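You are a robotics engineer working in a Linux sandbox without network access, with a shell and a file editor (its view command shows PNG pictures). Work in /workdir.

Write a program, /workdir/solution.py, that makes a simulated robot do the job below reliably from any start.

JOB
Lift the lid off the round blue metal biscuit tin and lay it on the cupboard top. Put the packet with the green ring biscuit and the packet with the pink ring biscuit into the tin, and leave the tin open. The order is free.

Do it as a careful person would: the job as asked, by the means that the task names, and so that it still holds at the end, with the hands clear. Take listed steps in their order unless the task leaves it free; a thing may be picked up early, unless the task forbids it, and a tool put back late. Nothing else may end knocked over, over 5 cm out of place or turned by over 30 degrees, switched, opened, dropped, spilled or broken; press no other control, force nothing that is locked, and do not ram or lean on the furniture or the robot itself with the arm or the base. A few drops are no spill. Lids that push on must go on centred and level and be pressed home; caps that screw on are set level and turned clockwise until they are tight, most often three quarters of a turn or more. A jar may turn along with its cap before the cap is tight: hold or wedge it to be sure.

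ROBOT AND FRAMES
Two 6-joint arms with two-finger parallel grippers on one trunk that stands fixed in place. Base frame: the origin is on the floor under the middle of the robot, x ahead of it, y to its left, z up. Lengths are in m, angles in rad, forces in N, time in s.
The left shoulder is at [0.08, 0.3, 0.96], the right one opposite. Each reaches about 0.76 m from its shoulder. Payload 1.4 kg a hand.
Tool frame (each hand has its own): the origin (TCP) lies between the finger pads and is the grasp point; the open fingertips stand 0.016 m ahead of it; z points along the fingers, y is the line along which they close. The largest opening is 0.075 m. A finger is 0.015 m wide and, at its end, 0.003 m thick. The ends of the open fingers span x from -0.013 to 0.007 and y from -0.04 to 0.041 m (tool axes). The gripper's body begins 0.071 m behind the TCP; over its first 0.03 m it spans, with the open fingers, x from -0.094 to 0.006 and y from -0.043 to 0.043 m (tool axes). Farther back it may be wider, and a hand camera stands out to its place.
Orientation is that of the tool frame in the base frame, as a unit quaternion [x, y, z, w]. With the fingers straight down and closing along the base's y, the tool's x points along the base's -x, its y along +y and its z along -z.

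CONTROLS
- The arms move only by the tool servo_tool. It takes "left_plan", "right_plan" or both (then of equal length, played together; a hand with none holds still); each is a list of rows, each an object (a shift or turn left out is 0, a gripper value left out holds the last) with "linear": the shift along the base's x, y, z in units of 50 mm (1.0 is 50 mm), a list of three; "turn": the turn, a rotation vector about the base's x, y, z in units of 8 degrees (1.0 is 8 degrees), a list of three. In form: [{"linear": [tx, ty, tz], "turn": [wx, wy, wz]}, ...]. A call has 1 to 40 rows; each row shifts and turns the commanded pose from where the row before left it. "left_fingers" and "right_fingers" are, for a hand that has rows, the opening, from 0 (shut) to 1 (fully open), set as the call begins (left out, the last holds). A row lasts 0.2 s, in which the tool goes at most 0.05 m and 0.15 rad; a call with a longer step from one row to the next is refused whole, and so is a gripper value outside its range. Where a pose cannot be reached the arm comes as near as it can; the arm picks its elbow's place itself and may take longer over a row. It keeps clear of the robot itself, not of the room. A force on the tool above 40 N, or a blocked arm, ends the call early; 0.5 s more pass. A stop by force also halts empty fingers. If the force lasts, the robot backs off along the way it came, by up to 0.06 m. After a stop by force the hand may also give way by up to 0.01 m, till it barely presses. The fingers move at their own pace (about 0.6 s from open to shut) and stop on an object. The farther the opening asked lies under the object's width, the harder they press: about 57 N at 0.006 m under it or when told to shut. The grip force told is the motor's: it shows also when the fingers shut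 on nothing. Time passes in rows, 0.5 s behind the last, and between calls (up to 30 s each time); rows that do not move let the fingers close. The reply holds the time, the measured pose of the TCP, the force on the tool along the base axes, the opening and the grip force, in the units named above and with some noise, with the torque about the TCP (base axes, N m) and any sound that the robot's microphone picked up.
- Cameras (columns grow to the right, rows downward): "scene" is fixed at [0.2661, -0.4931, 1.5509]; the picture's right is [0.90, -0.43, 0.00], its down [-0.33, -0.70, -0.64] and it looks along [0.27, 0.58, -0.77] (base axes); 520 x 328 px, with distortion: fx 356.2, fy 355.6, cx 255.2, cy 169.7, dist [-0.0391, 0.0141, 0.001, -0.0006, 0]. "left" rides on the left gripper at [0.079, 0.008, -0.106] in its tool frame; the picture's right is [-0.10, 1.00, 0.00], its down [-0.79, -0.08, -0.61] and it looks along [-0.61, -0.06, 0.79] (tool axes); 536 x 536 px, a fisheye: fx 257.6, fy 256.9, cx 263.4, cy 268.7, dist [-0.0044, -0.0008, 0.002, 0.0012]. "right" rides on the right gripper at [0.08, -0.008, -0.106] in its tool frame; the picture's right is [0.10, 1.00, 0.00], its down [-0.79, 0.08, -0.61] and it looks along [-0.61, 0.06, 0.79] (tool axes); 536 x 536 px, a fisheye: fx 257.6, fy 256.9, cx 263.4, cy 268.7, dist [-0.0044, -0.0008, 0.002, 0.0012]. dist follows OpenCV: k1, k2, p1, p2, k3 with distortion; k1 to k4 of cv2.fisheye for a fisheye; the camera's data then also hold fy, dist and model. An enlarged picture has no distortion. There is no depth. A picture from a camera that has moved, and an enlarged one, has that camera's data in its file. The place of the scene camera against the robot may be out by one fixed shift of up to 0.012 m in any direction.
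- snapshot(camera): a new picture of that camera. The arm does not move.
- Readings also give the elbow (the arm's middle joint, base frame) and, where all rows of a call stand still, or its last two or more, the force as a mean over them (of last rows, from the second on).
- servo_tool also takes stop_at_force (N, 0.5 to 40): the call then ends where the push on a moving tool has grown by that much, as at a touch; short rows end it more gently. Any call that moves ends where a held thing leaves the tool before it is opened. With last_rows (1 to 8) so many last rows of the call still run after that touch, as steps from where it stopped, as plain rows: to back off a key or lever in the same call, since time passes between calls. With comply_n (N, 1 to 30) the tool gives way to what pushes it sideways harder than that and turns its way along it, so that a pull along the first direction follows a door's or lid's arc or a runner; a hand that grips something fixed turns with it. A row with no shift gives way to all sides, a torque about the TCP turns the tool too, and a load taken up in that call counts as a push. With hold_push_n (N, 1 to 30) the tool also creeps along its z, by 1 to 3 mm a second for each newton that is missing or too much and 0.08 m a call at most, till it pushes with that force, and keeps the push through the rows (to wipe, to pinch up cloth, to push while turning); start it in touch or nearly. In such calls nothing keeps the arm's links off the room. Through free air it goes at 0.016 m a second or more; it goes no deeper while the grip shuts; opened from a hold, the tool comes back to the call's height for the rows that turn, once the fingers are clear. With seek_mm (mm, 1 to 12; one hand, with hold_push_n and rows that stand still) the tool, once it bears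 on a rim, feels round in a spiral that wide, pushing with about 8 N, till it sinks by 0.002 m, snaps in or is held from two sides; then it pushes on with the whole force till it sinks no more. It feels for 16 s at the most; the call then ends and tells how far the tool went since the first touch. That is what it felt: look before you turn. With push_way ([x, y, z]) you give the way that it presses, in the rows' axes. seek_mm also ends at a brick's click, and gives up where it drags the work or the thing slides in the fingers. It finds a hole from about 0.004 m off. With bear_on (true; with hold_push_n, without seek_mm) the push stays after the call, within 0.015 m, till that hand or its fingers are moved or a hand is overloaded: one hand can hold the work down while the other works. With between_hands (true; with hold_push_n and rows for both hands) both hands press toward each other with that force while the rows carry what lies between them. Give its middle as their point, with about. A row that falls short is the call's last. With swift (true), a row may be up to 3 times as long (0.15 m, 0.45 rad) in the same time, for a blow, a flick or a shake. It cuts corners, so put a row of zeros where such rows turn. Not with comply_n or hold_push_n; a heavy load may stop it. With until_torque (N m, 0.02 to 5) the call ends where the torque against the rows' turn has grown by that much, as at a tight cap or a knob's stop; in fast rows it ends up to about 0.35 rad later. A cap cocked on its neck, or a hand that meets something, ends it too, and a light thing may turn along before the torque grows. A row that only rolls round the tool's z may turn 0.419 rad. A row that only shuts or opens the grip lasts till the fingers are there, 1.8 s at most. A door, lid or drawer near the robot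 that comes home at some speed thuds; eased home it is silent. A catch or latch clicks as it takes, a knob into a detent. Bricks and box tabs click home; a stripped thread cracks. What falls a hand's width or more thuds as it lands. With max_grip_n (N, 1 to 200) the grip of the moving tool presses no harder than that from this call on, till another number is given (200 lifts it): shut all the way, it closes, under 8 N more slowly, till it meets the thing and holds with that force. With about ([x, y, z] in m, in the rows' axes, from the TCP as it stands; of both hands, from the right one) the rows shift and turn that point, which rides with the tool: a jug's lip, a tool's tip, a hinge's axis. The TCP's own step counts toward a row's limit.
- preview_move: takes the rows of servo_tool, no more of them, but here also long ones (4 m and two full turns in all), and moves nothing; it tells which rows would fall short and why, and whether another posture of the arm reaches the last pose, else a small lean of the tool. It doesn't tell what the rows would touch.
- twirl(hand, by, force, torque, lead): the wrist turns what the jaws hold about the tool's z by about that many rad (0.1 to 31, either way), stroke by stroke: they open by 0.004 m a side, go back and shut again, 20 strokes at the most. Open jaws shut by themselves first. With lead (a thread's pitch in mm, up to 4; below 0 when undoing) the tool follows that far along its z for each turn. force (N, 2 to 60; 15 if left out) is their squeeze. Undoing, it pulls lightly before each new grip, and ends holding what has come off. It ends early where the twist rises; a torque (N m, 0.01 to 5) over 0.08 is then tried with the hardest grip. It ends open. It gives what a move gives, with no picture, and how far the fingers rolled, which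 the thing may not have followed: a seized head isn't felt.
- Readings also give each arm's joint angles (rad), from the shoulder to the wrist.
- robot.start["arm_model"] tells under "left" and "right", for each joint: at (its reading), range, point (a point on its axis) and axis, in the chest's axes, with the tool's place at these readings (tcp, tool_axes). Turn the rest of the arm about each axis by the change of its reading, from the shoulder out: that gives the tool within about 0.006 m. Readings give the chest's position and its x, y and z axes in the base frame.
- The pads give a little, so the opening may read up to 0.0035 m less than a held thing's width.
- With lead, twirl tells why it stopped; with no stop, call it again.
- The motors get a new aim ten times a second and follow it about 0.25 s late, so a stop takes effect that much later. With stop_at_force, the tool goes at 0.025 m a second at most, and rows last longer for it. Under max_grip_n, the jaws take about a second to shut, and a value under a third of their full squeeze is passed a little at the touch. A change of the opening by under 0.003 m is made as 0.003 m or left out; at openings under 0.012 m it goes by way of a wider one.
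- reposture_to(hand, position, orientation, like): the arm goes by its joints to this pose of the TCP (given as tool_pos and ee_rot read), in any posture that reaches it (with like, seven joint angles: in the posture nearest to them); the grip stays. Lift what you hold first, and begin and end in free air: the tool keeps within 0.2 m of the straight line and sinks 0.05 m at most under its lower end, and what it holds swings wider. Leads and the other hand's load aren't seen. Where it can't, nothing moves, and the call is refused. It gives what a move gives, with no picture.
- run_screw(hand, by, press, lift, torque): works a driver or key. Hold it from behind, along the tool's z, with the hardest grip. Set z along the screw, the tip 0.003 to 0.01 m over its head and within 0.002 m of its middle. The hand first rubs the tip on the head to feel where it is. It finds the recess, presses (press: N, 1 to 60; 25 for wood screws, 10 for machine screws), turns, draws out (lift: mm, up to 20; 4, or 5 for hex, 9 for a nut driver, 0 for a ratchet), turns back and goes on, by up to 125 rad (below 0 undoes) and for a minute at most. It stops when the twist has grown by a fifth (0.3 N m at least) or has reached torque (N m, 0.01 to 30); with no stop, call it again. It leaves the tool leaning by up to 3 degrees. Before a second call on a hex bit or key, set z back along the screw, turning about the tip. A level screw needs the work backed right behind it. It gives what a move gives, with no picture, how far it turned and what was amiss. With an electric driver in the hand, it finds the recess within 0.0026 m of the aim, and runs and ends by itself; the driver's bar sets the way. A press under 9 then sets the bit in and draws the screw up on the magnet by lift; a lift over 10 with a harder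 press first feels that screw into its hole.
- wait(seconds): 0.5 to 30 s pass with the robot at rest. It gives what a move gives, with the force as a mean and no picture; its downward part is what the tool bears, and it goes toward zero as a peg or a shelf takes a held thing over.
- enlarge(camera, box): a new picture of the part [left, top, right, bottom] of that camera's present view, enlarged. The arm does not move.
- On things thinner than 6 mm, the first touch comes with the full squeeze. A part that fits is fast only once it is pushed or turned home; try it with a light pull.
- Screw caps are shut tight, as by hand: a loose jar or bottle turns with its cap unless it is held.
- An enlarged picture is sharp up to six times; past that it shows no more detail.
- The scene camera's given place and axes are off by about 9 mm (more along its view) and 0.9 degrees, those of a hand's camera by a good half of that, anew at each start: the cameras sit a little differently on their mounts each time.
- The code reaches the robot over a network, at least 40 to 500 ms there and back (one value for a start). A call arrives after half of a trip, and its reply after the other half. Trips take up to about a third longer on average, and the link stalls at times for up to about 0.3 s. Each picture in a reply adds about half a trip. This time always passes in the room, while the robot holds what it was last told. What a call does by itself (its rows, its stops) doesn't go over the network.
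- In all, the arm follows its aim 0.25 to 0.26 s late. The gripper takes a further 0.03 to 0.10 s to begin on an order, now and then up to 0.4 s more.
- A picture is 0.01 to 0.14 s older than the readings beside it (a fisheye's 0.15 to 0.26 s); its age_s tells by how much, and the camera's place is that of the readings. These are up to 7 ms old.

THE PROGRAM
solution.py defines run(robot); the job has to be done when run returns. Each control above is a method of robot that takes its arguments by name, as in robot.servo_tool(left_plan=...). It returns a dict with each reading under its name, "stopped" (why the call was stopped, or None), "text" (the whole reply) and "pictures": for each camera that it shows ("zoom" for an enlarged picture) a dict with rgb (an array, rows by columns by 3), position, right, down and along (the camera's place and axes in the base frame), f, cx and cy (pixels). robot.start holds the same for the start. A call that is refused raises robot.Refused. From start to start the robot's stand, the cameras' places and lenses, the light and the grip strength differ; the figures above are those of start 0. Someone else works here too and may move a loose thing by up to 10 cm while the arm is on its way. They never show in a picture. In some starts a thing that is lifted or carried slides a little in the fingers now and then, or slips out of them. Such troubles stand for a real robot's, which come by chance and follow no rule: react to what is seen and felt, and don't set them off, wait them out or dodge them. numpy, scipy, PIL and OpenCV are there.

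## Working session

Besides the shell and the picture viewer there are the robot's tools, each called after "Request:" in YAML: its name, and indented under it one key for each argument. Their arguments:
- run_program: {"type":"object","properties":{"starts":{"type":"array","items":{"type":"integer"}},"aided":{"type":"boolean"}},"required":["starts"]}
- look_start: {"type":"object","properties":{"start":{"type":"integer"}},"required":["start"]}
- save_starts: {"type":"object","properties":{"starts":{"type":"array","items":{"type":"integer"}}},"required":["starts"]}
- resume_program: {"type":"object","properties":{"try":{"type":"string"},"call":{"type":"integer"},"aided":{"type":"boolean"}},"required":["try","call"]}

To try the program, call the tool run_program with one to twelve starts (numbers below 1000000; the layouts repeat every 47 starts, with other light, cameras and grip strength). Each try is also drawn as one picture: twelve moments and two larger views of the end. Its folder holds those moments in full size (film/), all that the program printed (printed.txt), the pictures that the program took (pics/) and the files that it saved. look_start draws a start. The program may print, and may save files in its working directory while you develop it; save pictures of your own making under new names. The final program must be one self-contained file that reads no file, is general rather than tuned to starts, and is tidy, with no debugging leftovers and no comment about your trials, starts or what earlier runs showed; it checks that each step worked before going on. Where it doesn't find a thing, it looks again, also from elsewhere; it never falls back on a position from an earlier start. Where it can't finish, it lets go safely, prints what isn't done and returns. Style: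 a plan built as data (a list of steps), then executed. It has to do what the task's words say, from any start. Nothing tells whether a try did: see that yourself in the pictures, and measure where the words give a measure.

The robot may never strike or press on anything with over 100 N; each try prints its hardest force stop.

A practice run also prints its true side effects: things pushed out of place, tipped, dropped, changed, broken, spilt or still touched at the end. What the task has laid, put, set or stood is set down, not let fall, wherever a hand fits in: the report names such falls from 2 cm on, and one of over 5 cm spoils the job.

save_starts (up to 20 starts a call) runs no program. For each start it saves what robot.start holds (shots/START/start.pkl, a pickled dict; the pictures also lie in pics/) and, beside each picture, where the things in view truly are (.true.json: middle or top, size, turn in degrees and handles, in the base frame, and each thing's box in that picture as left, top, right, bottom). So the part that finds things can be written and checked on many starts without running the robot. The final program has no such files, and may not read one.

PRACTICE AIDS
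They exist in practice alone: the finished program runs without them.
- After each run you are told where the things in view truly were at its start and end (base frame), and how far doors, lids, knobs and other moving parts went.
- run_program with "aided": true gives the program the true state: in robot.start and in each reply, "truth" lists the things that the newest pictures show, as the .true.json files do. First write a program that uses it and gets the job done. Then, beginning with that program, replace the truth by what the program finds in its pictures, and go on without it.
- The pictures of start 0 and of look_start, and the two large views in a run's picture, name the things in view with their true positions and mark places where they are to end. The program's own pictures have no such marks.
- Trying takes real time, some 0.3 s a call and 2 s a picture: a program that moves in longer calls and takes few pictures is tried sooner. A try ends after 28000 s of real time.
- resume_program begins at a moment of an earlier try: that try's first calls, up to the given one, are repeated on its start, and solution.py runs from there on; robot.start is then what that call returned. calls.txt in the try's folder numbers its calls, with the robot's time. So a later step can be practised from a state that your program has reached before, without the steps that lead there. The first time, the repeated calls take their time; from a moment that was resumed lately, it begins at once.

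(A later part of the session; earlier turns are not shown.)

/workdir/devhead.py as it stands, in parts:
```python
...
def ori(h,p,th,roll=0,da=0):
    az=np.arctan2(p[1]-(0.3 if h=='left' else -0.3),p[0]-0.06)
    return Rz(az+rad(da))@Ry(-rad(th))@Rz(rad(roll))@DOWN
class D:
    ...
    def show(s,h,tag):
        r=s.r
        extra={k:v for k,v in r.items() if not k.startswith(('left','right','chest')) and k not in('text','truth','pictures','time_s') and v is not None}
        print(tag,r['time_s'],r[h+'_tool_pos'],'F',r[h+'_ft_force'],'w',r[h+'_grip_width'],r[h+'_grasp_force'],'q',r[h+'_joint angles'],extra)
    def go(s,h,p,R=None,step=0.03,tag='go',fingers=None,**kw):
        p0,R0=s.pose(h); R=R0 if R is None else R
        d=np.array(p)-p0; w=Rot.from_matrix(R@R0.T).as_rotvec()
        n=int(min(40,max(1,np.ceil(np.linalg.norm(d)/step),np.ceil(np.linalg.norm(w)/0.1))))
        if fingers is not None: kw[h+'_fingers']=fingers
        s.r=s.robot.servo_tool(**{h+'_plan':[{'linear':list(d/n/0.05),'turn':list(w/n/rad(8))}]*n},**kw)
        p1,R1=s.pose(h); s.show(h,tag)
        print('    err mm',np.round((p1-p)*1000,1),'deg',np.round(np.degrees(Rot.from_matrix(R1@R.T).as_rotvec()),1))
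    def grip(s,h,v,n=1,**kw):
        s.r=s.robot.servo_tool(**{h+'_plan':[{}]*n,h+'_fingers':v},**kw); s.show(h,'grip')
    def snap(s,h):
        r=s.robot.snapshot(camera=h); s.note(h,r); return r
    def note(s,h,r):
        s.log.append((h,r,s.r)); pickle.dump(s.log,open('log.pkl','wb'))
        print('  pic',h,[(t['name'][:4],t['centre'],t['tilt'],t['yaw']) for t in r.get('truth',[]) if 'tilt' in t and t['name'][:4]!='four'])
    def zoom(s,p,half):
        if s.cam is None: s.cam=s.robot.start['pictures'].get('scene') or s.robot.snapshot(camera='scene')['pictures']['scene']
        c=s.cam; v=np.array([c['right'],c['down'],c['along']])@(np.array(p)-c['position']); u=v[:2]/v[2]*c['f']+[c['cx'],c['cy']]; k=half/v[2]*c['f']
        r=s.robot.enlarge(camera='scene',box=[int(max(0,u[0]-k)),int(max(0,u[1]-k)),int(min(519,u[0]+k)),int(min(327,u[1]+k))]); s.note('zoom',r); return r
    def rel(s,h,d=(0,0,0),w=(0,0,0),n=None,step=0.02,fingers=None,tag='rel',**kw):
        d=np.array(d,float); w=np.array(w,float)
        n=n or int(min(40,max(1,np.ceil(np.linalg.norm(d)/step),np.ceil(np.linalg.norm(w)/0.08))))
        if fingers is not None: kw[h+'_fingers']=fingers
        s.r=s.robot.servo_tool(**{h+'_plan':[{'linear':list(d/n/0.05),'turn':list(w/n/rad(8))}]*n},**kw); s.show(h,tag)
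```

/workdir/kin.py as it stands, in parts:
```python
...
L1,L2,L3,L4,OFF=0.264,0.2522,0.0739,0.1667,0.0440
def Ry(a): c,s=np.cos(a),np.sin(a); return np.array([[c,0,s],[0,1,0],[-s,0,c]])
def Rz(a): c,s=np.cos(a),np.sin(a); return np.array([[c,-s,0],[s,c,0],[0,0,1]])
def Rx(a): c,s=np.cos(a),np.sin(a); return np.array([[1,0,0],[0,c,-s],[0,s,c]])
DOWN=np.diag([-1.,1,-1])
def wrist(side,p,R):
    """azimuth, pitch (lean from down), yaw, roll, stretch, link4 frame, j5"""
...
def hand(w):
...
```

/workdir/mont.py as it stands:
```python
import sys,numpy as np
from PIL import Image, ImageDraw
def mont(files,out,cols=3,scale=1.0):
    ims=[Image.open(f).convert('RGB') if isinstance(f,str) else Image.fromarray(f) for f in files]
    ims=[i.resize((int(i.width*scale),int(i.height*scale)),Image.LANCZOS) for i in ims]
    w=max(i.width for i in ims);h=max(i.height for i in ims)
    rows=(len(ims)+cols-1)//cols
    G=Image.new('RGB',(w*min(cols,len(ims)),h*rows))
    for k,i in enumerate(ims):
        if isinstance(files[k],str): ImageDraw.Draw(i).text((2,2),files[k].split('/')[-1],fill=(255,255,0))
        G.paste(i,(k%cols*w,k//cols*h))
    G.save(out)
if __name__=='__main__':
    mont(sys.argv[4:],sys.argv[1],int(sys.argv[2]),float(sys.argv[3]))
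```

View /workdir/pics/m.png

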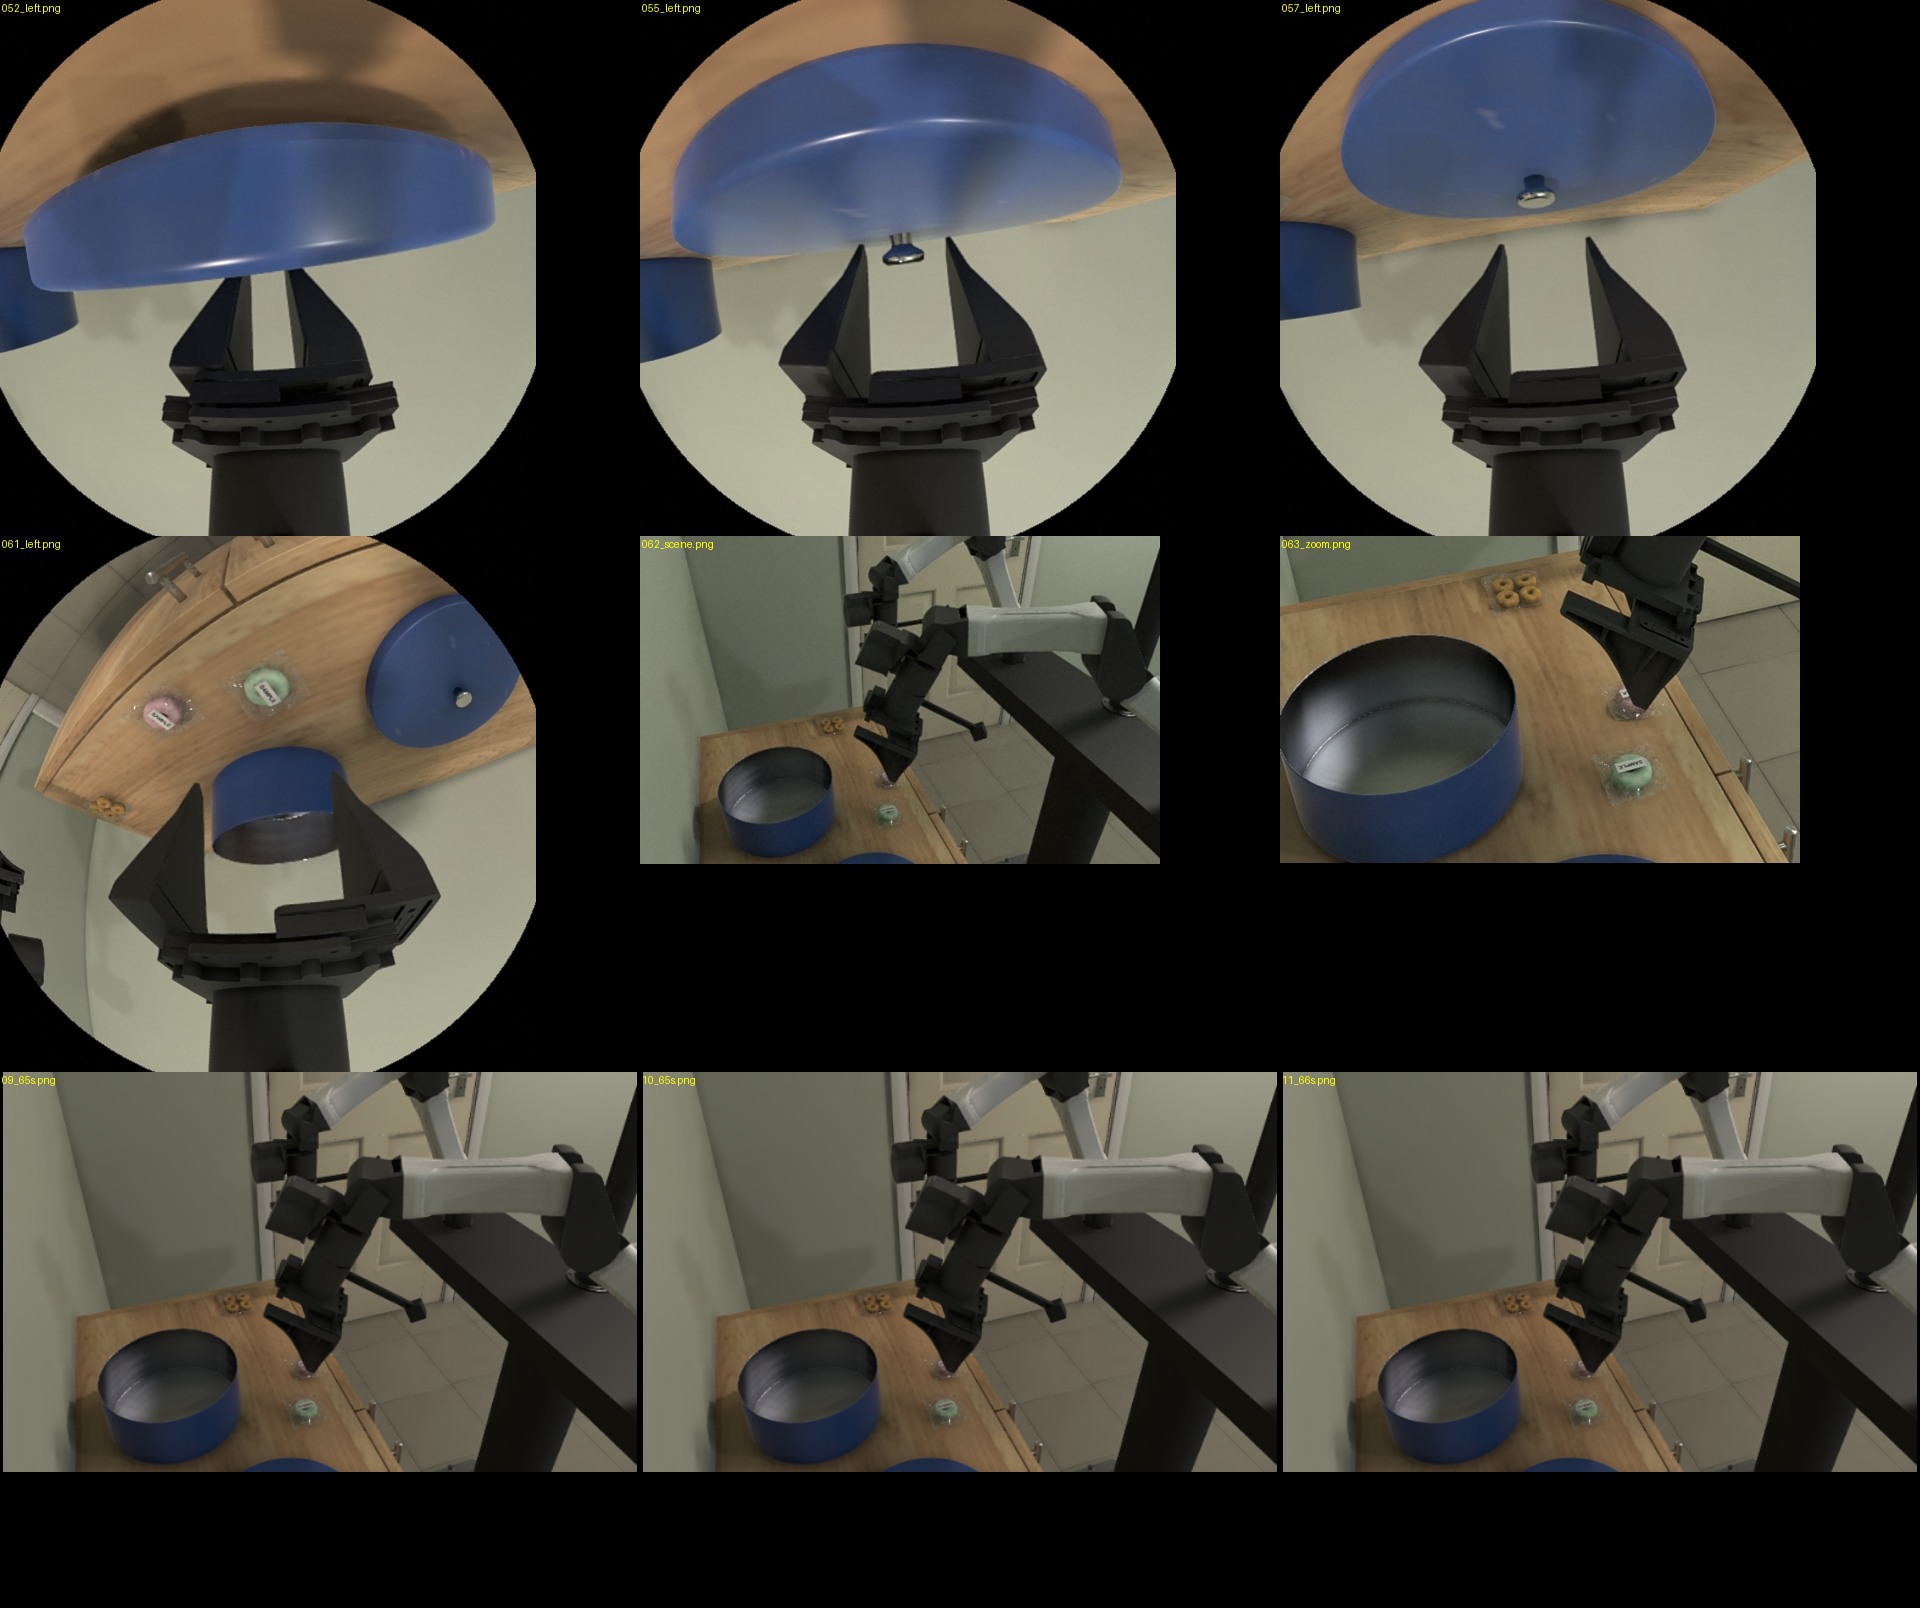

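```bash
cd /workdir; cat > opt3.py <<'EOF'
from kin import *
from scipy.optimize import minimize
import sys
np.set_printoptions(precision=3,suppress=True,linewidth=200)
def sbox(P,lo,hi):
    d=np.maximum(np.array(lo)-P,P-np.array(hi)); return np.linalg.norm(np.maximum(d,0),axis=1)+np.minimum(d.max(1),0)
def sdf(P,w):
    Q=P.copy(); Q[:,1]=abs(Q[:,1]); o={}
    o['f1']=sbox(Q,(-.02,0,-0.005),(.005,w/2+.006,.016))
    o['f2']=sbox(Q,(-.04,0,-0.025),(.007,w/2+.013,-.005))
    o['f3']=sbox(Q,(-.06,0,-0.04),(.008,w/2+.019,-.025))
    o['f4']=sbox(Q,(-.096,0,-0.057),(.008,w/2+.022,-.04))
    o['body']=sbox(Q,(-.094,0,-0.088),(.006,.043,-.071))
    o['cyl']=np.maximum(np.hypot(Q[:,0]+OFF,Q[:,1])-0.029,Q[:,2]+0.07)
    o['stalk']=sbox(Q,(-.02,-.013,-.124),(.08,.013,-.112))
    o['cam']=sbox((Q-[.087,0,-.117])@Ry(-.657),(-.0125,-.02,-.0125),(.0125,.02,.0125))
    return o
a=np.linspace(0,2*np.pi,120,endpoint=False)
WALL=np.vstack([np.c_[.097*np.cos(a),.097*np.sin(a),0*a+z] for z in (0.885,0.87,0.85,0.83)])
if __name__=='__main__':
 W=0.055; H=hand(W)
 for r in (0.60,0.63,0.648,0.669,0.70,0.73):
  for z in (0.816,0.828,0.84,0.855):
    c=np.array([0.08+r,0.3,0]); out=[]
    def cost(v,pr=False):
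        p=np.array([c[0]+v[0]*.1,c[1]+v[1]*.1,z])
        az=np.arctan2(p[1]-0.3,p[0]-0.06)
        R=Rz(az)@Ry(-v[2])@Rx(v[3])@Rz(v[4])@DOWN
        w=wrist(1,p,R)
        o={k:x.min() for k,x in sdf((WALL+c-p)@R,W).items()}
        o['pk']=0.096-0.025-.1*np.hypot(v[0],v[1])
        cl=min(o.values()); fl=(H@R.T+p)[:,2].min()-0.802
        if pr: return 'clear %.3f floor %.3f off %s pyr %s s %.3f'%(cl,fl,v[:2]*.1,np.degrees(w[1:4]).round(),w[4])
        return -cl+5*max(0,-fl)+5*max(0,w[4]-0.511)+max(0,abs(w[3])-2.0)
    for seeds in ([(0,0,.75,0,0),(0.3,0,.9,0,0.2),(-.2,0,.6,0,0),(0,-.2,.75,0,0.6)],[(0,-.45,.8,0,1.6),(-.2,-.4,.5,0,1.9)]):
        b=min((minimize(cost,s,method='Nelder-Mead',options=dict(maxfev=500,initial_simplex=np.vstack([s,s+.15*np.eye(5)]))) for s in map(np.array,seeds)),key=lambda r:r.fun)
        out.append(cost(b.x,True))
    print(r,z,' || '.join(out))
EOF
time python3 opt3.py
```

```text
0.6 0.816 clear 0.010 floor -0.000 off [-0.019 -0.   ] pyr [37.  0.  1.] s 0.478 || clear -0.008 floor -0.005 off [-0.032 -0.039] pyr [ 10. -21. 115.] s 0.511
0.6 0.828 clear 0.023 floor 0.011 off [-0.018  0.001] pyr [30.  3.  3.] s 0.511 || clear 0.020 floor -0.003 off [ 0.021 -0.044] pyr [29. -0. 90.] s 0.511
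0.6 0.84 clear 0.028 floor 0.023 off [-0.011 -0.001] pyr [32. -1.  1.] s 0.511 || clear 0.022 floor 0.009 off [ 0.01  -0.046] pyr [30. -5. 70.] s 0.511
0.6 0.855 clear 0.036 floor 0.029 off [ 0.006 -0.018] pyr [34.  5. 42.] s 0.511 || clear 0.024 floor 0.023 off [ 0.024 -0.04 ] pyr [32.  2. 93.] s 0.503
0.63 0.816 clear 0.010 floor -0.000 off [-0.019  0.   ] pyr [37. -0. -0.] s 0.508 || clear -0.002 floor -0.013 off [-0.009 -0.029] pyr [ 24. -10. 115.] s 0.510
0.63 0.828 clear 0.016 floor 0.011 off [-0.013 -0.005] pyr [38.  1.  5.] s 0.511 || clear 0.009 floor 0.000 off [ 0.018 -0.035] pyr [40. 27. 66.] s 0.511
0.63 0.84 clear 0.023 floor 0.023 off [-0.01  -0.005] pyr [39.  2.  6.] s 0.511 || clear 0.017 floor 0.005 off [ 0.021 -0.049] pyr [ 40. -15.  90.] s 0.507
0.63 0.855 clear 0.029 floor 0.034 off [-0.003 -0.013] pyr [41.  2. 19.] s 0.511 || clear 0.025 floor 0.024 off [ 0.018 -0.03 ] pyr [44.  1. 53.] s 0.507
0.648 0.816 clear 0.009 floor 0.000 off [-0.019  0.   ] pyr [41. -0. -1.] s 0.510 || clear -0.005 floor -0.014 off [-0.037 -0.047] pyr [27. -1. 89.] s 0.509
0.648 0.828 clear 0.012 floor 0.009 off [-0.011 -0.012] pyr [43.  1. 11.] s 0.511 || clear 0.009 floor 0.000 off [ 0.01  -0.038] pyr [44. 17. 55.] s 0.510
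0.648 0.84 clear 0.018 floor 0.023 off [-0.008 -0.007] pyr [44. -1.  3.] s 0.511 || clear 0.018 floor 0.004 off [ 0.023 -0.048] pyr [ 48. -11.  84.] s 0.502
0.648 0.855 clear 0.026 floor 0.039 off [-0.006  0.003] pyr [45. -2. -6.] s 0.511 || clear 0.017 floor 0.019 off [ 0.024 -0.046] pyr [57. -9. 76.] s 0.483
0.669 0.816 clear 0.004 floor 0.000 off [-0.015 -0.002] pyr [47. -6. -2.] s 0.511 || clear -0.007 floor -0.007 off [-0.072  0.03 ] pyr [ 18. -29. 114.] s 0.511
0.669 0.828 clear 0.009 floor 0.000 off [-0.005 -0.037] pyr [49. -0. 38.] s 0.508 || clear 0.007 floor 0.000 off [-0.001 -0.019] pyr [47. 15. 52.] s 0.511
0.669 0.84 clear 0.013 floor 0.017 off [-0.011 -0.023] pyr [ 50. -15.  11.] s 0.511 || clear 0.014 floor 0.004 off [ 0.018 -0.053] pyr [ 51. -10.  81.] s 0.511
0.669 0.855 clear 0.021 floor 0.041 off [-0.005 -0.004] pyr [51. -0.  2.] s 0.511 || clear 0.017 floor 0.019 off [ 0.019 -0.049] pyr [ 56. -13.  73.] s 0.505
0.7 0.816 clear -0.002 floor 0.000 off [-0.022  0.   ] pyr [54. -1. -1.] s 0.511 || clear -0.008 floor -0.014 off [-0.078  0.012] pyr [ 26.   6. 103.] s 0.511
0.7 0.828 clear 0.005 floor 0.000 off [-0.007 -0.01 ] pyr [58.  0. 22.] s 0.511 || clear -0.008 floor 0.001 off [-0.078 -0.01 ] pyr [30. 45. 87.] s 0.509
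0.7 0.84 clear 0.008 floor 0.011 off [-0.002 -0.02 ] pyr [59. -2. 40.] s 0.511 || clear 0.004 floor 0.007 off [ 0.011 -0.031] pyr [60. 15. 64.] s 0.509
0.7 0.855 clear 0.009 floor 0.017 off [ 0.004 -0.007] pyr [62.  5. 26.] s 0.511 || clear -0.002 floor 0.019 off [ 0.001 -0.042] pyr [53. -1. 88.] s 0.511
0.73 0.816 clear -0.007 floor 0.000 off [-0.064  0.014] pyr [52.  1.  7.] s 0.505 || clear -0.012 floor -0.000 off [-0.074  0.036] pyr [47. 28. 30.] s 0.511
0.73 0.828 clear -0.004 floor 0.005 off [-0.045 -0.01 ] pyr [56. -4. -4.] s 0.511 || clear -0.006 floor 0.000 off [-0.054 -0.029] pyr [50. 41. 68.] s 0.510
0.73 0.84 clear -0.001 floor 0.010 off [-0.04  -0.008] pyr [58.  3. 16.] s 0.509 || clear -0.007 floor 0.003 off [-0.072 -0.019] pyr [ 50.   5. 106.] s 0.463
0.73 0.855 clear 0.001 floor 0.016 off [-0.034 -0.004] pyr [62.  4.  3.] s 0.507 || clear -0.003 floor 0.019 off [-0.06  -0.029] pyr [59. 10. 96.] s 0.457
real	0m15.986s
user	0m16.096s
sys	0m0.044s
```

```bash
cd /workdir; cat devhead.py > solution.py; cat >> solution.py <<'EOF'
def run(robot):
    d=D(robot); h='left'
    def zl():
        r=robot.enlarge(camera=h,box=[160,130,380,350]); d.note('zoomleft',r)
    p=np.array([0.57,0.08,0.85]); R=ori(h,p,35)
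    d.go(h,p,R,step=0.015); d.snap(h); zl()
    for i in range(9):
        d.rel(h,[0,0,-0.005],step=0.0025)
        if d.r['left_ft_force'][2]>6: break
    zl()
    d.rel(h,[0,0,0.008],step=0.004)
    d.grip(h,0,2,max_grip_n=6); zl()
    d.grip(h,0,2,max_grip_n=15); 
    d.rel(h,[0,0,0.06]); zl(); d.snap(h); d.zoom(p,0.07)
EOF
```

```text
(no output)
```

Request:
resume_program:
  try: "008_start6"
  call: 46
  aided: true

```text
start 6: the program ran to its end; ended at 97 s after 22 calls; force stops 0; side effects: sample packet is still touched; picture: runs/009_start6/film.png
truly, at the start (base frame, m): biscuit tin middle [0.68, -0.05, 0.842], turned 0.0 degrees; sample packet middle [0.57, 0.08, 0.809], turned 0.0 degrees; sample packet middle [0.535, -0.01, 0.809], turned 0.0 degrees; four-ring packet middle [0.6, -0.23, 0.807], turned 0.0 degrees; lid middle [0.68, -0.05, 0.888], turned 0.0 degrees
truly, at the end (base frame, m): biscuit tin middle [0.752, 0.011, 0.842], turned 0.0 degrees; sample packet middle [0.562, 0.083, 0.85]; sample packet middle [0.535, -0.01, 0.809], turned 0.0 degrees; lid middle [0.653, 0.255, 0.817], turned 25.0 degrees; four-ring packet middle [0.6, -0.23, 0.807], turned 0.0 degrees
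truly, parts that move: left stock cupboard door turns from 0 (shut) to 108 (open) degrees: 0 at the start, 0 to 0 on the way, 0 at the end; right stock cupboard door turns from 0 (shut) to 108 (open) degrees: 0 at the start, 0 to 0 on the way, 0 at the end
809], 0, 0.0), ('samp', [0.535, -0.01, 0.809], 0, 0.0), ('lid', [0.653, 0.255, 0.817], 0, 25.0)]
  pic zoomleft [('bisc', [0.752, 0.011, 0.842], 0, 0.0), ('samp', [0.57, 0.08, 0.809], 0, 0.0), ('samp', [0.535, -0.01, 0.809], 0, 0.0), ('lid', [0.653, 0.255, 0.817], 0, 25.0)]
rel 69.3 [0.5699, 0.0781, 0.8417] F [7.3, -3.4, 0.2] w 0.0749 0.0 q [0.41, 0.836, 0.0, 1.265, 0.445, 1.573, 0.002] {}
rel 70.6 [0.5702, 0.078, 0.8385] F [1.7, -1.0, 1.3] w 0.0749 0.0 q [0.41, 0.836, 0.0, 1.278, 0.426, 1.573, 0.002] {}
rel 72.0 [0.5704, 0.078, 0.8361] F [1.6, -0.8, 1.7] w 0.0749 0.1 q [0.41, 0.836, 0.0, 1.29, 0.41, 1.573, 0.002] {}
rel 73.5 [0.5711, 0.0779, 0.8332] F [-2.0, 1.0, 2.0] w 0.0749 0.1 q [0.41, 0.84, 0.0, 1.297, 0.396, 1.573, 0.002] {}
rel 74.8 [0.5719, 0.0782, 0.8289] F [2.6, -1.2, 2.2] w 0.0749 0.1 q [0.408, 0.848, 0.0, 1.299, 0.384, 1.573, 0.002] {}
rel 76.3 [0.5713, 0.0786, 0.8236] F [1.5, -0.9, 1.3] w 0.0749 0.0 q [0.408, 0.855, 0.0, 1.309, 0.367, 1.573, 0.002] {}
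rel 77.7 [0.5713, 0.0786, 0.8215] F [-0.2, -0.5, 3.3] w 0.0749 0.0 q [0.408, 0.859, 0.0, 1.311, 0.365, 1.573, 0.002] {}
rel 79.1 [0.5713, 0.0785, 0.8211] F [-0.8, -0.4, 5.5] w 0.0749 0.1 q [0.408, 0.86, 0.0, 1.311, 0.363, 1.573, 0.002] {}
rel 80.6 [0.5712, 0.078, 0.8208] F [0.7, 0.7, 8.0] w 0.0749 0.1 q [0.408, 0.86, 0.0, 1.312, 0.361, 1.569, 0.002] {}
  pic zoomleft [('bisc', [0.752, 0.011, 0.842], 0, 0.0), ('samp', [0.535, -0.01, 0.809], 0, 0.0), ('lid', [0.653, 0.255, 0.817], 0, 25.0)]
rel 82.8 [0.5712, 0.0782, 0.8212] F [-1.9, 0.4, 5.0] w 0.0749 0.1 q [0.408, 0.859, 0.0, 1.312, 0.361, 1.569, 0.002] {}
grip 89.1 [0.5732, 0.0769, 0.8196] F [-1.0, -0.8, 3.7] w 0.0066 5.1 q [0.41, 0.86, 0.0, 1.323, 0.333, 1.574, 0.005] {}
  pic zoomleft [('bisc', [0.752, 0.011, 0.842], 0, 0.0), ('samp', [0.535, -0.01, 0.809], 0, 0.0), ('lid', [0.653, 0.255, 0.817], 0, 25.0)]
grip 91.8 [0.5734, 0.0773, 0.8196] F [-3.3, 0.3, 2.6] w 0.0039 17.4 q [0.41, 0.86, 0.0, 1.323, 0.335, 1.574, 0.005] {}
rel 93.4 [0.5672, 0.0805, 0.8566] F [-3.3, 1.1, -2.7] w 0.0039 18.0 q [0.408, 0.819, 0.0, 1.229, 0.517, 1.574, 0.005] {}
  pic zoomleft [('bisc', [0.752, 0.011, 0.842], 0, 0.0), ('samp', [0.535, -0.01, 0.809], 0, 0.0), ('lid', [0.653, 0.255, 0.817], 0, 25.0)]
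  pic left [('bisc', [0.752, 0.011, 0.842], 0, 0.0), ('samp', [0.535, -0.01, 0.809], 0, 0.0), ('lid', [0.653, 0.255, 0.817], 0, 25.0)]
  pic zoom [('bisc', [0.752, 0.011, 0.842], 0, 0.0), ('samp', [0.535, -0.01, 0.809], 0, 0.0), ('lid', [0.653, 0.255, 0.817], 0, 25.0)]
```

```bash
cd /workdir; tail -23 runs/009_start6/calls.txt | tr '\n' ';'; python3 mont.py pics/m.png 4 0.85 $(ls runs/009_start6/pics/*.png | tail -8)
```

```text
46 64.0 s servo_tool;47 66.3 s servo_tool;48 66.9 s snapshot;49 67.6 s enlarge;50 69.3 s servo_tool;51 70.6 s servo_tool;52 72.0 s servo_tool;53 73.5 s servo_tool;54 74.8 s servo_tool;55 76.3 s servo_tool;56 77.7 s servo_tool;57 79.1 s servo_tool;58 80.6 s servo_tool;59 81.1 s enlarge;60 82.8 s servo_tool;61 89.1 s servo_tool;62 89.7 s enlarge;63 91.8 s servo_tool;64 93.4 s servo_tool;65 93.9 s enlarge;66 94.7 s snapshot;67 95.5 s snapshot;68 96.2 s enlarge;
```

View /workdir/pics/m.png

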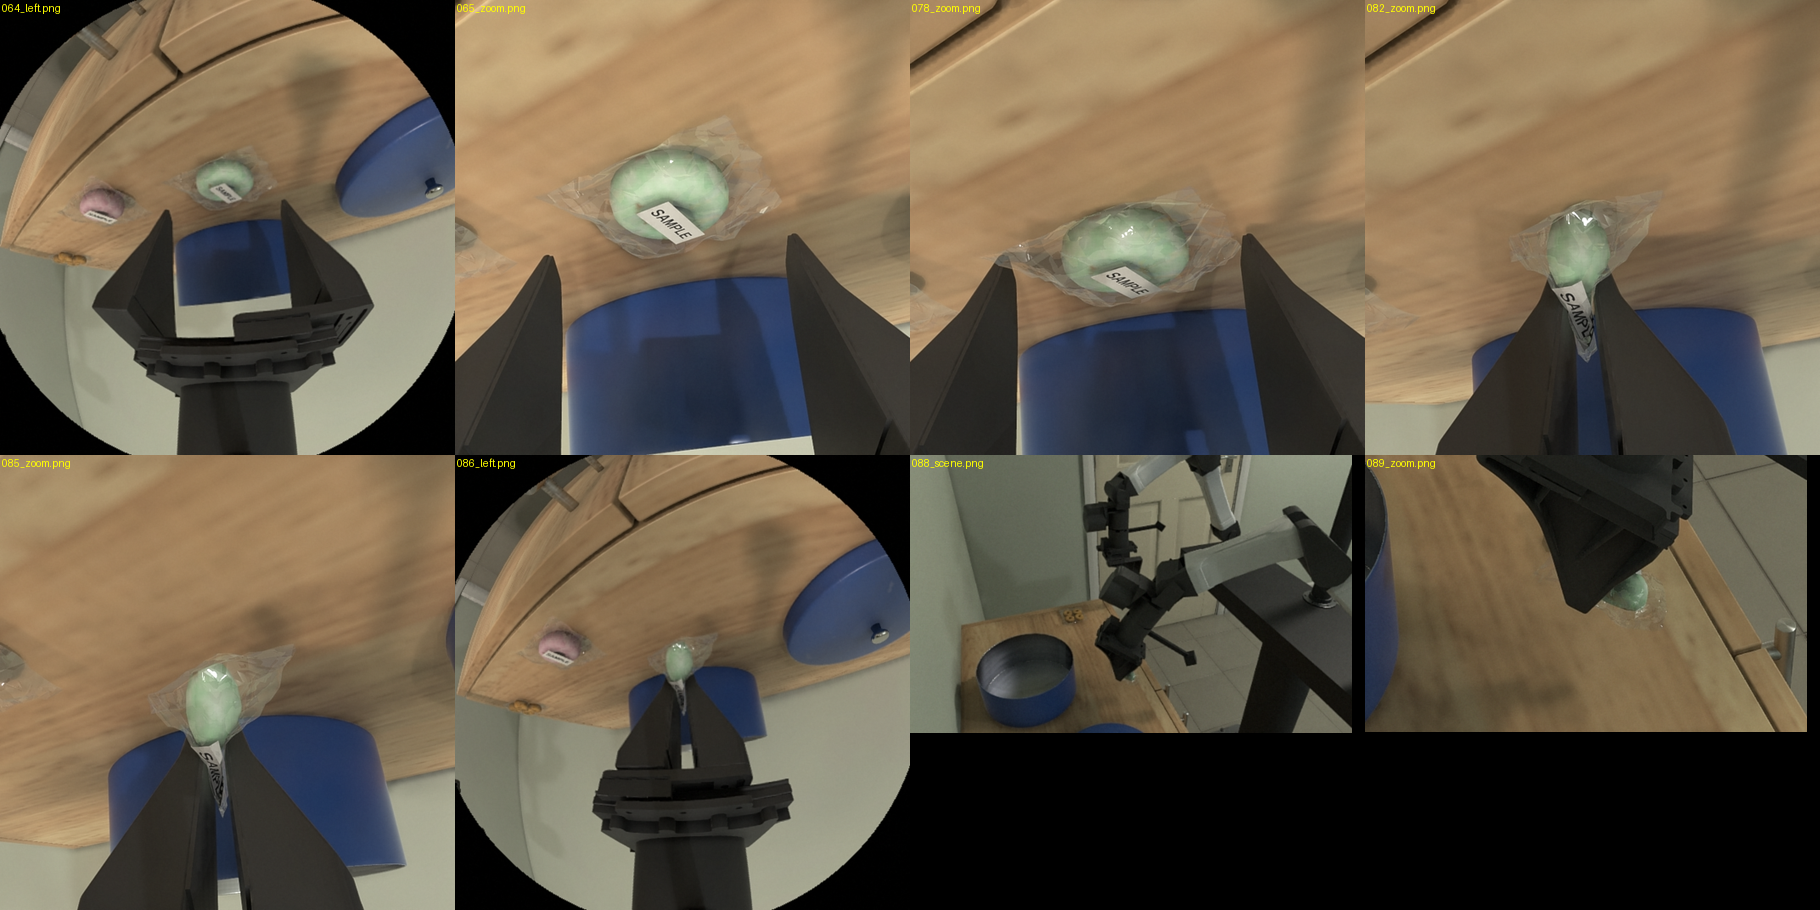

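```bash
cd /workdir; cat devhead.py > solution.py; cat >> solution.py <<'EOF'
def run(robot):
    d=D(robot); h='left'
    def zl():
        r=robot.enlarge(camera=h,box=[160,130,380,350]); d.note('zoomleft',r); print([t for t in r['truth'] if t['name'][:4]=='samp' and t['centre'][1]>0.04])
    p=np.array([0.557,0.08,0.85]); R=ori(h,p,30,da=23.9)
    d.go(h,p,R,step=0.015); zl()
    d.rel(h,[0,0,-0.03],step=0.004)
    zl()
    for w in (0.055,0.045,0.04,0.035):
        d.grip(h,w/0.075,1,max_grip_n=6)
    zl()
    d.rel(h,[0,0,0.04],step=0.005); zl()
    d.rel(h,[0,0,-0.04],step=0.005)
    for w in (0.03,0.025):
        d.grip(h,w/0.075,1,max_grip_n=6)
    zl()
    d.rel(h,[0,0,0.04],step=0.005); zl(); d.zoom(p,0.07)
    d.rel(h,[0,0,-0.04],step=0.005)
    d.grip(h,1,1); zl()
EOF
```

```text
(no output)
```

Request:
resume_program:
  try: "008_start6"
  call: 46
  aided: true

```text
start 6: the program ran to its end; ended at 105 s after 22 calls; force stops 0; side effects: none; picture: runs/010_start6/film.png
truly, at the start (base frame, m): biscuit tin middle [0.68, -0.05, 0.842], turned 0.0 degrees; sample packet middle [0.57, 0.08, 0.809], turned 0.0 degrees; sample packet middle [0.535, -0.01, 0.809], turned 0.0 degrees; four-ring packet middle [0.6, -0.23, 0.807], turned 0.0 degrees; lid middle [0.68, -0.05, 0.888], turned 0.0 degrees
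truly, at the end (base frame, m): biscuit tin middle [0.752, 0.011, 0.842], turned 0.0 degrees; sample packet middle [0.576, 0.086, 0.811]; sample packet middle [0.535, -0.01, 0.809], turned 0.0 degrees; lid middle [0.653, 0.255, 0.817], turned 25.0 degrees; four-ring packet middle [0.6, -0.23, 0.807], turned 0.0 degrees; right stock cupboard door middle [0.487, -0.099, 0.441], turned to 0.0 degrees (shut 0.0, open 108.0); left stock cupboard door middle [0.487, 0.299, 0.441], turned to 0.0 degrees (shut 0.0, open 108.0)
truly, parts that move: right stock cupboard door turns from 0 (shut) to 108 (open) degrees: 0 at the start, 0 to 0 on the way, 0 at the end; left stock cupboard door turns from 0 (shut) to 108 (open) degrees: 0 at the start, 0 to 0 on the way, 0 at the end
d', [0.695, 0.1, 0.488], 0, -90.0)]
[{'name': 'sample packet', 'centre': [0.573, 0.083, 0.812], 'corners': [[0.594, 0.114, 0.805], [0.545, 0.105, 0.808], [0.543, 0.064, 0.811], [0.597, 0.052, 0.809]], 'top_z': 0.828}]
rel 87.5 [0.5549, 0.0831, 0.8418] F [-0.3, -0.4, -2.8] w 0.0335 0.3 q [0.45, 0.894, 0.0, 1.115, 0.688, 1.792, 0.403] {}
  pic zoomleft [('bisc', [0.752, 0.011, 0.842], 0, 0.0), ('samp', [0.535, -0.01, 0.809], 0, 0.0), ('lid', [0.653, 0.255, 0.817], 0, 25.0)]
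[{'name': 'sample packet', 'centre': [0.568, 0.085, 0.832], 'corners': [[0.59, 0.116, 0.825], [0.541, 0.107, 0.83], [0.539, 0.066, 0.832], [0.592, 0.054, 0.829]], 'top_z': 0.85}]
rel 90.8 [0.5585, 0.0811, 0.8223] F [-5.4, 1.9, 3.1] w 0.0335 0.6 q [0.45, 0.902, 0.0, 1.189, 0.572, 1.792, 0.403] {}
grip 92.2 [0.557, 0.081, 0.8198] F [-6.0, 3.6, 1.6] w 0.0296 0.8 q [0.45, 0.908, 0.0, 1.187, 0.578, 1.792, 0.403] {}
grip 94.3 [0.5584, 0.0803, 0.8197] F [1.5, -1.1, 1.5] w 0.023 0.3 q [0.45, 0.908, 0.0, 1.189, 0.567, 1.792, 0.403] {}
  pic zoomleft [('bisc', [0.752, 0.011, 0.842], 0, 0.0), ('samp', [0.535, -0.01, 0.809], 0, 0.0), ('lid', [0.653, 0.255, 0.817], 0, 25.0), ('hand', [0.695, 0.1, 0.488], 0, -90.0)]
[{'name': 'sample packet', 'centre': [0.574, 0.082, 0.813], 'corners': [[0.593, 0.112, 0.804], [0.544, 0.098, 0.809], [0.545, 0.068, 0.809], [0.597, 0.053, 0.811]], 'top_z': 0.83}]
rel 97.7 [0.5544, 0.0832, 0.8424] F [-5.8, 3.9, -1.5] w 0.023 0.5 q [0.449, 0.89, 0.0, 1.119, 0.686, 1.792, 0.403] {}
  pic zoomleft [('bisc', [0.752, 0.011, 0.842], 0, 0.0), ('samp', [0.535, -0.01, 0.809], 0, 0.0), ('lid', [0.653, 0.255, 0.817], 0, 25.0)]
[{'name': 'sample packet', 'centre': [0.57, 0.085, 0.835], 'corners': [[0.54, 0.099, 0.832], [0.541, 0.072, 0.832], [0.592, 0.055, 0.832], [0.598, 0.098, 0.834]], 'top_z': 0.853}]
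  pic zoom [('bisc', [0.752, 0.011, 0.842], 0, 0.0), ('samp', [0.535, -0.01, 0.809], 0, 0.0), ('lid', [0.653, 0.255, 0.817], 0, 25.0)]
rel 102.4 [0.5593, 0.0806, 0.8229] F [0.2, -0.6, 1.9] w 0.023 0.3 q [0.45, 0.902, 0.0, 1.187, 0.571, 1.792, 0.403] {}
grip 104.3 [0.559, 0.0838, 0.8213] F [-0.2, 1.2, 1.5] w 0.0749 0.1 q [0.449, 0.908, 0.0, 1.182, 0.579, 1.801, 0.401] {}
  pic zoomleft [('bisc', [0.752, 0.011, 0.842], 0, 0.0), ('samp', [0.535, -0.01, 0.809], 0, 0.0), ('lid', [0.653, 0.255, 0.817], 0, 25.0)]
[{'name': 'sample packet', 'centre': [0.576, 0.086, 0.811], 'corners': [[0.549, 0.11, 0.809], [0.545, 0.068, 0.806], [0.596, 0.052, 0.809], [0.604, 0.114, 0.807]], 'top_z': 0.825}]
```

```bash
cd /workdir; R=$(ls -d runs/* | tail -1); grep -v '  pic' $R/printed.txt; python3 mont.py pics/m.png 4 0.75 $(ls $R/pics/*zoom.png | tail -8)
```

```text
go 66.3 [0.5584, 0.0796, 0.8492] F [-5.4, 2.7, 1.1] w 0.0749 0.1 q [0.45, 0.878, 0.0, 1.121, 0.668, 1.785, 0.4] {}
    err mm [ 1.4 -0.4 -0.8] deg [-0.3  0.3  0. ]
[{'name': 'sample packet', 'centre': [0.57, 0.08, 0.809], 'size': [0.058, 0.06, 0.017], 'yaw': 0.0, 'tilt': 0, 'foot_top_z': [0.8, 0.817]}]
rel 69.7 [0.5584, 0.0793, 0.8235] F [1.1, -0.3, 1.4] w 0.0749 0.0 q [0.45, 0.904, 0.0, 1.18, 0.578, 1.785, 0.401] {}
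[{'name': 'sample packet', 'centre': [0.57, 0.08, 0.809], 'size': [0.058, 0.06, 0.017], 'yaw': 0.0, 'tilt': 0, 'foot_top_z': [0.8, 0.817]}]
grip 74.0 [0.5589, 0.0808, 0.8202] F [1.6, -1.3, 1.8] w 0.053 0.4 q [0.449, 0.908, 0.0, 1.185, 0.572, 1.789, 0.403] {}
grip 75.8 [0.5584, 0.0803, 0.8202] F [0.3, -0.2, 1.1] w 0.0441 0.4 q [0.452, 0.908, 0.0, 1.185, 0.572, 1.792, 0.403] {}
grip 82.0 [0.5579, 0.0803, 0.8199] F [-0.1, -0.1, 1.9] w 0.0402 0.6 q [0.452, 0.908, 0.0, 1.187, 0.572, 1.792, 0.403] {}
grip 84.2 [0.5581, 0.0804, 0.8198] F [0.9, -0.9, 2.1] w 0.0335 0.6 q [0.45, 0.908, 0.0, 1.187, 0.572, 1.792, 0.403] {}
[{'name': 'sample packet', 'centre': [0.573, 0.083, 0.812], 'corners': [[0.594, 0.114, 0.805], [0.545, 0.105, 0.808], [0.543, 0.064, 0.811], [0.597, 0.052, 0.809]], 'top_z': 0.828}]
rel 87.5 [0.5549, 0.0831, 0.8418] F [-0.3, -0.4, -2.8] w 0.0335 0.3 q [0.45, 0.894, 0.0, 1.115, 0.688, 1.792, 0.403] {}
[{'name': 'sample packet', 'centre': [0.568, 0.085, 0.832], 'corners': [[0.59, 0.116, 0.825], [0.541, 0.107, 0.83], [0.539, 0.066, 0.832], [0.592, 0.054, 0.829]], 'top_z': 0.85}]
rel 90.8 [0.5585, 0.0811, 0.8223] F [-5.4, 1.9, 3.1] w 0.0335 0.6 q [0.45, 0.902, 0.0, 1.189, 0.572, 1.792, 0.403] {}
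grip 92.2 [0.557, 0.081, 0.8198] F [-6.0, 3.6, 1.6] w 0.0296 0.8 q [0.45, 0.908, 0.0, 1.187, 0.578, 1.792, 0.403] {}
grip 94.3 [0.5584, 0.0803, 0.8197] F [1.5, -1.1, 1.5] w 0.023 0.3 q [0.45, 0.908, 0.0, 1.189, 0.567, 1.792, 0.403] {}
[{'name': 'sample packet', 'centre': [0.574, 0.082, 0.813], 'corners': [[0.593, 0.112, 0.804], [0.544, 0.098, 0.809], [0.545, 0.068, 0.809], [0.597, 0.053, 0.811]], 'top_z': 0.83}]
rel 97.7 [0.5544, 0.0832, 0.8424] F [-5.8, 3.9, -1.5] w 0.023 0.5 q [0.449, 0.89, 0.0, 1.119, 0.686, 1.792, 0.403] {}
[{'name': 'sample packet', 'centre': [0.57, 0.085, 0.835], 'corners': [[0.54, 0.099, 0.832], [0.541, 0.072, 0.832], [0.592, 0.055, 0.832], [0.598, 0.098, 0.834]], 'top_z': 0.853}]
rel 102.4 [0.5593, 0.0806, 0.8229] F [0.2, -0.6, 1.9] w 0.023 0.3 q [0.45, 0.902, 0.0, 1.187, 0.571, 1.792, 0.403] {}
grip 104.3 [0.559, 0.0838, 0.8213] F [-0.2, 1.2, 1.5] w 0.0749 0.1 q [0.449, 0.908, 0.0, 1.182, 0.579, 1.801, 0.401] {}
[{'name': 'sample packet', 'centre': [0.576, 0.086, 0.811], 'corners': [[0.549, 0.11, 0.809], [0.545, 0.068, 0.806], [0.596, 0.052, 0.809], [0.604, 0.114, 0.807]], 'top_z': 0.825}]
```

View /workdir/pics/m.png

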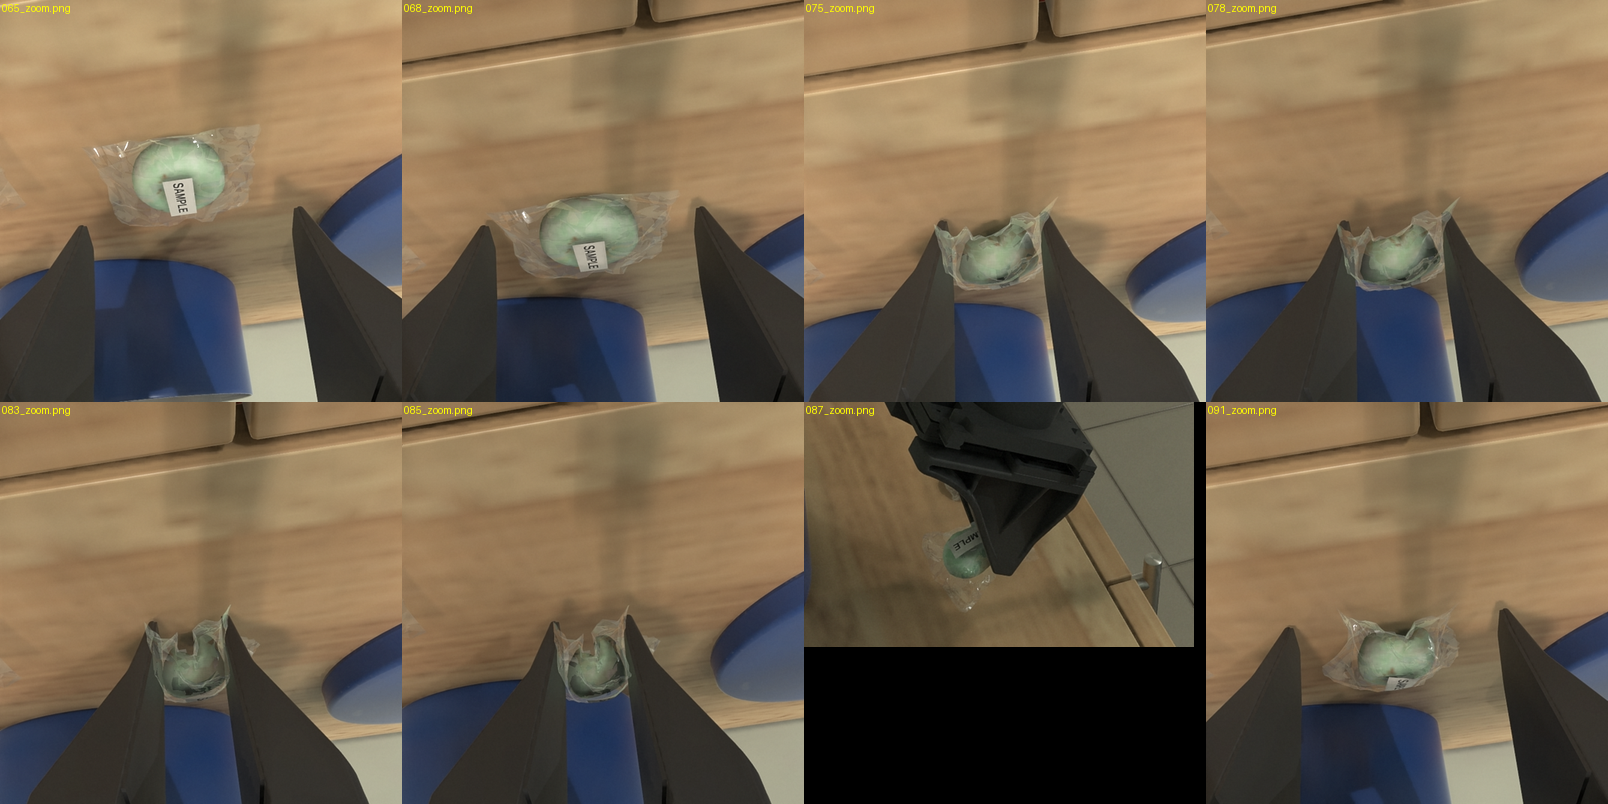

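```bash
cd /workdir; cat devhead.py > solution.py; cat >> solution.py <<'EOF'
def run(robot):
    d=D(robot); h='left'
    def zl():
        r=robot.enlarge(camera=h,box=[160,130,380,350]); d.note('zoomleft',r); print([t for t in r['truth'] if t['name'][:4]=='samp' and t['centre'][1]>0.04])
    p=np.array([0.566,0.08,0.85]); R=ori(h,p,30,da=23.5)
    d.go(h,p,R,step=0.015)
    d.rel(h,[0,0,-0.031],step=0.004)
    d.grip(h,0.033/0.075,1,max_grip_n=6)
    zl()
    d.rel(h,[0,0,0.05],step=0.005)
    d.r=robot.servo_tool(left_plan=[{'linear':[0,0,1]},{'linear':[0,0,-1]},{'linear':[-1,0,0]},{'linear':[1,0,0]}]*5); d.show(h,'shake'); zl()
    d.r=robot.wait(seconds=20); zl()
    d.rel(h,[0,0,-0.045],step=0.005)
    d.grip(h,1,1); zl()
    d.rel(h,[0,0,0.13])
    c=np.array([0.752,0.011,0.93]); u=c-[0.06,0.3,0.93]; u/=np.linalg.norm(u)
    p=c-0.06*u; d.go(h,p,ori(h,p,58),fingers=0.6); d.snap(h)
    d.rel(h,[0,0,-0.065],step=0.005); d.snap(h); d.zoom(c-0.05*u-[0,0,0.05],0.15)
    for i in range(4):
        d.rel(h,-0.035*u,w=np.cross([0,0,1],u)*rad(6),step=0.005); d.snap(h)
    d.rel(h,0.01*u+[0,0,0.08])
EOF
```

```text
(no output)
```

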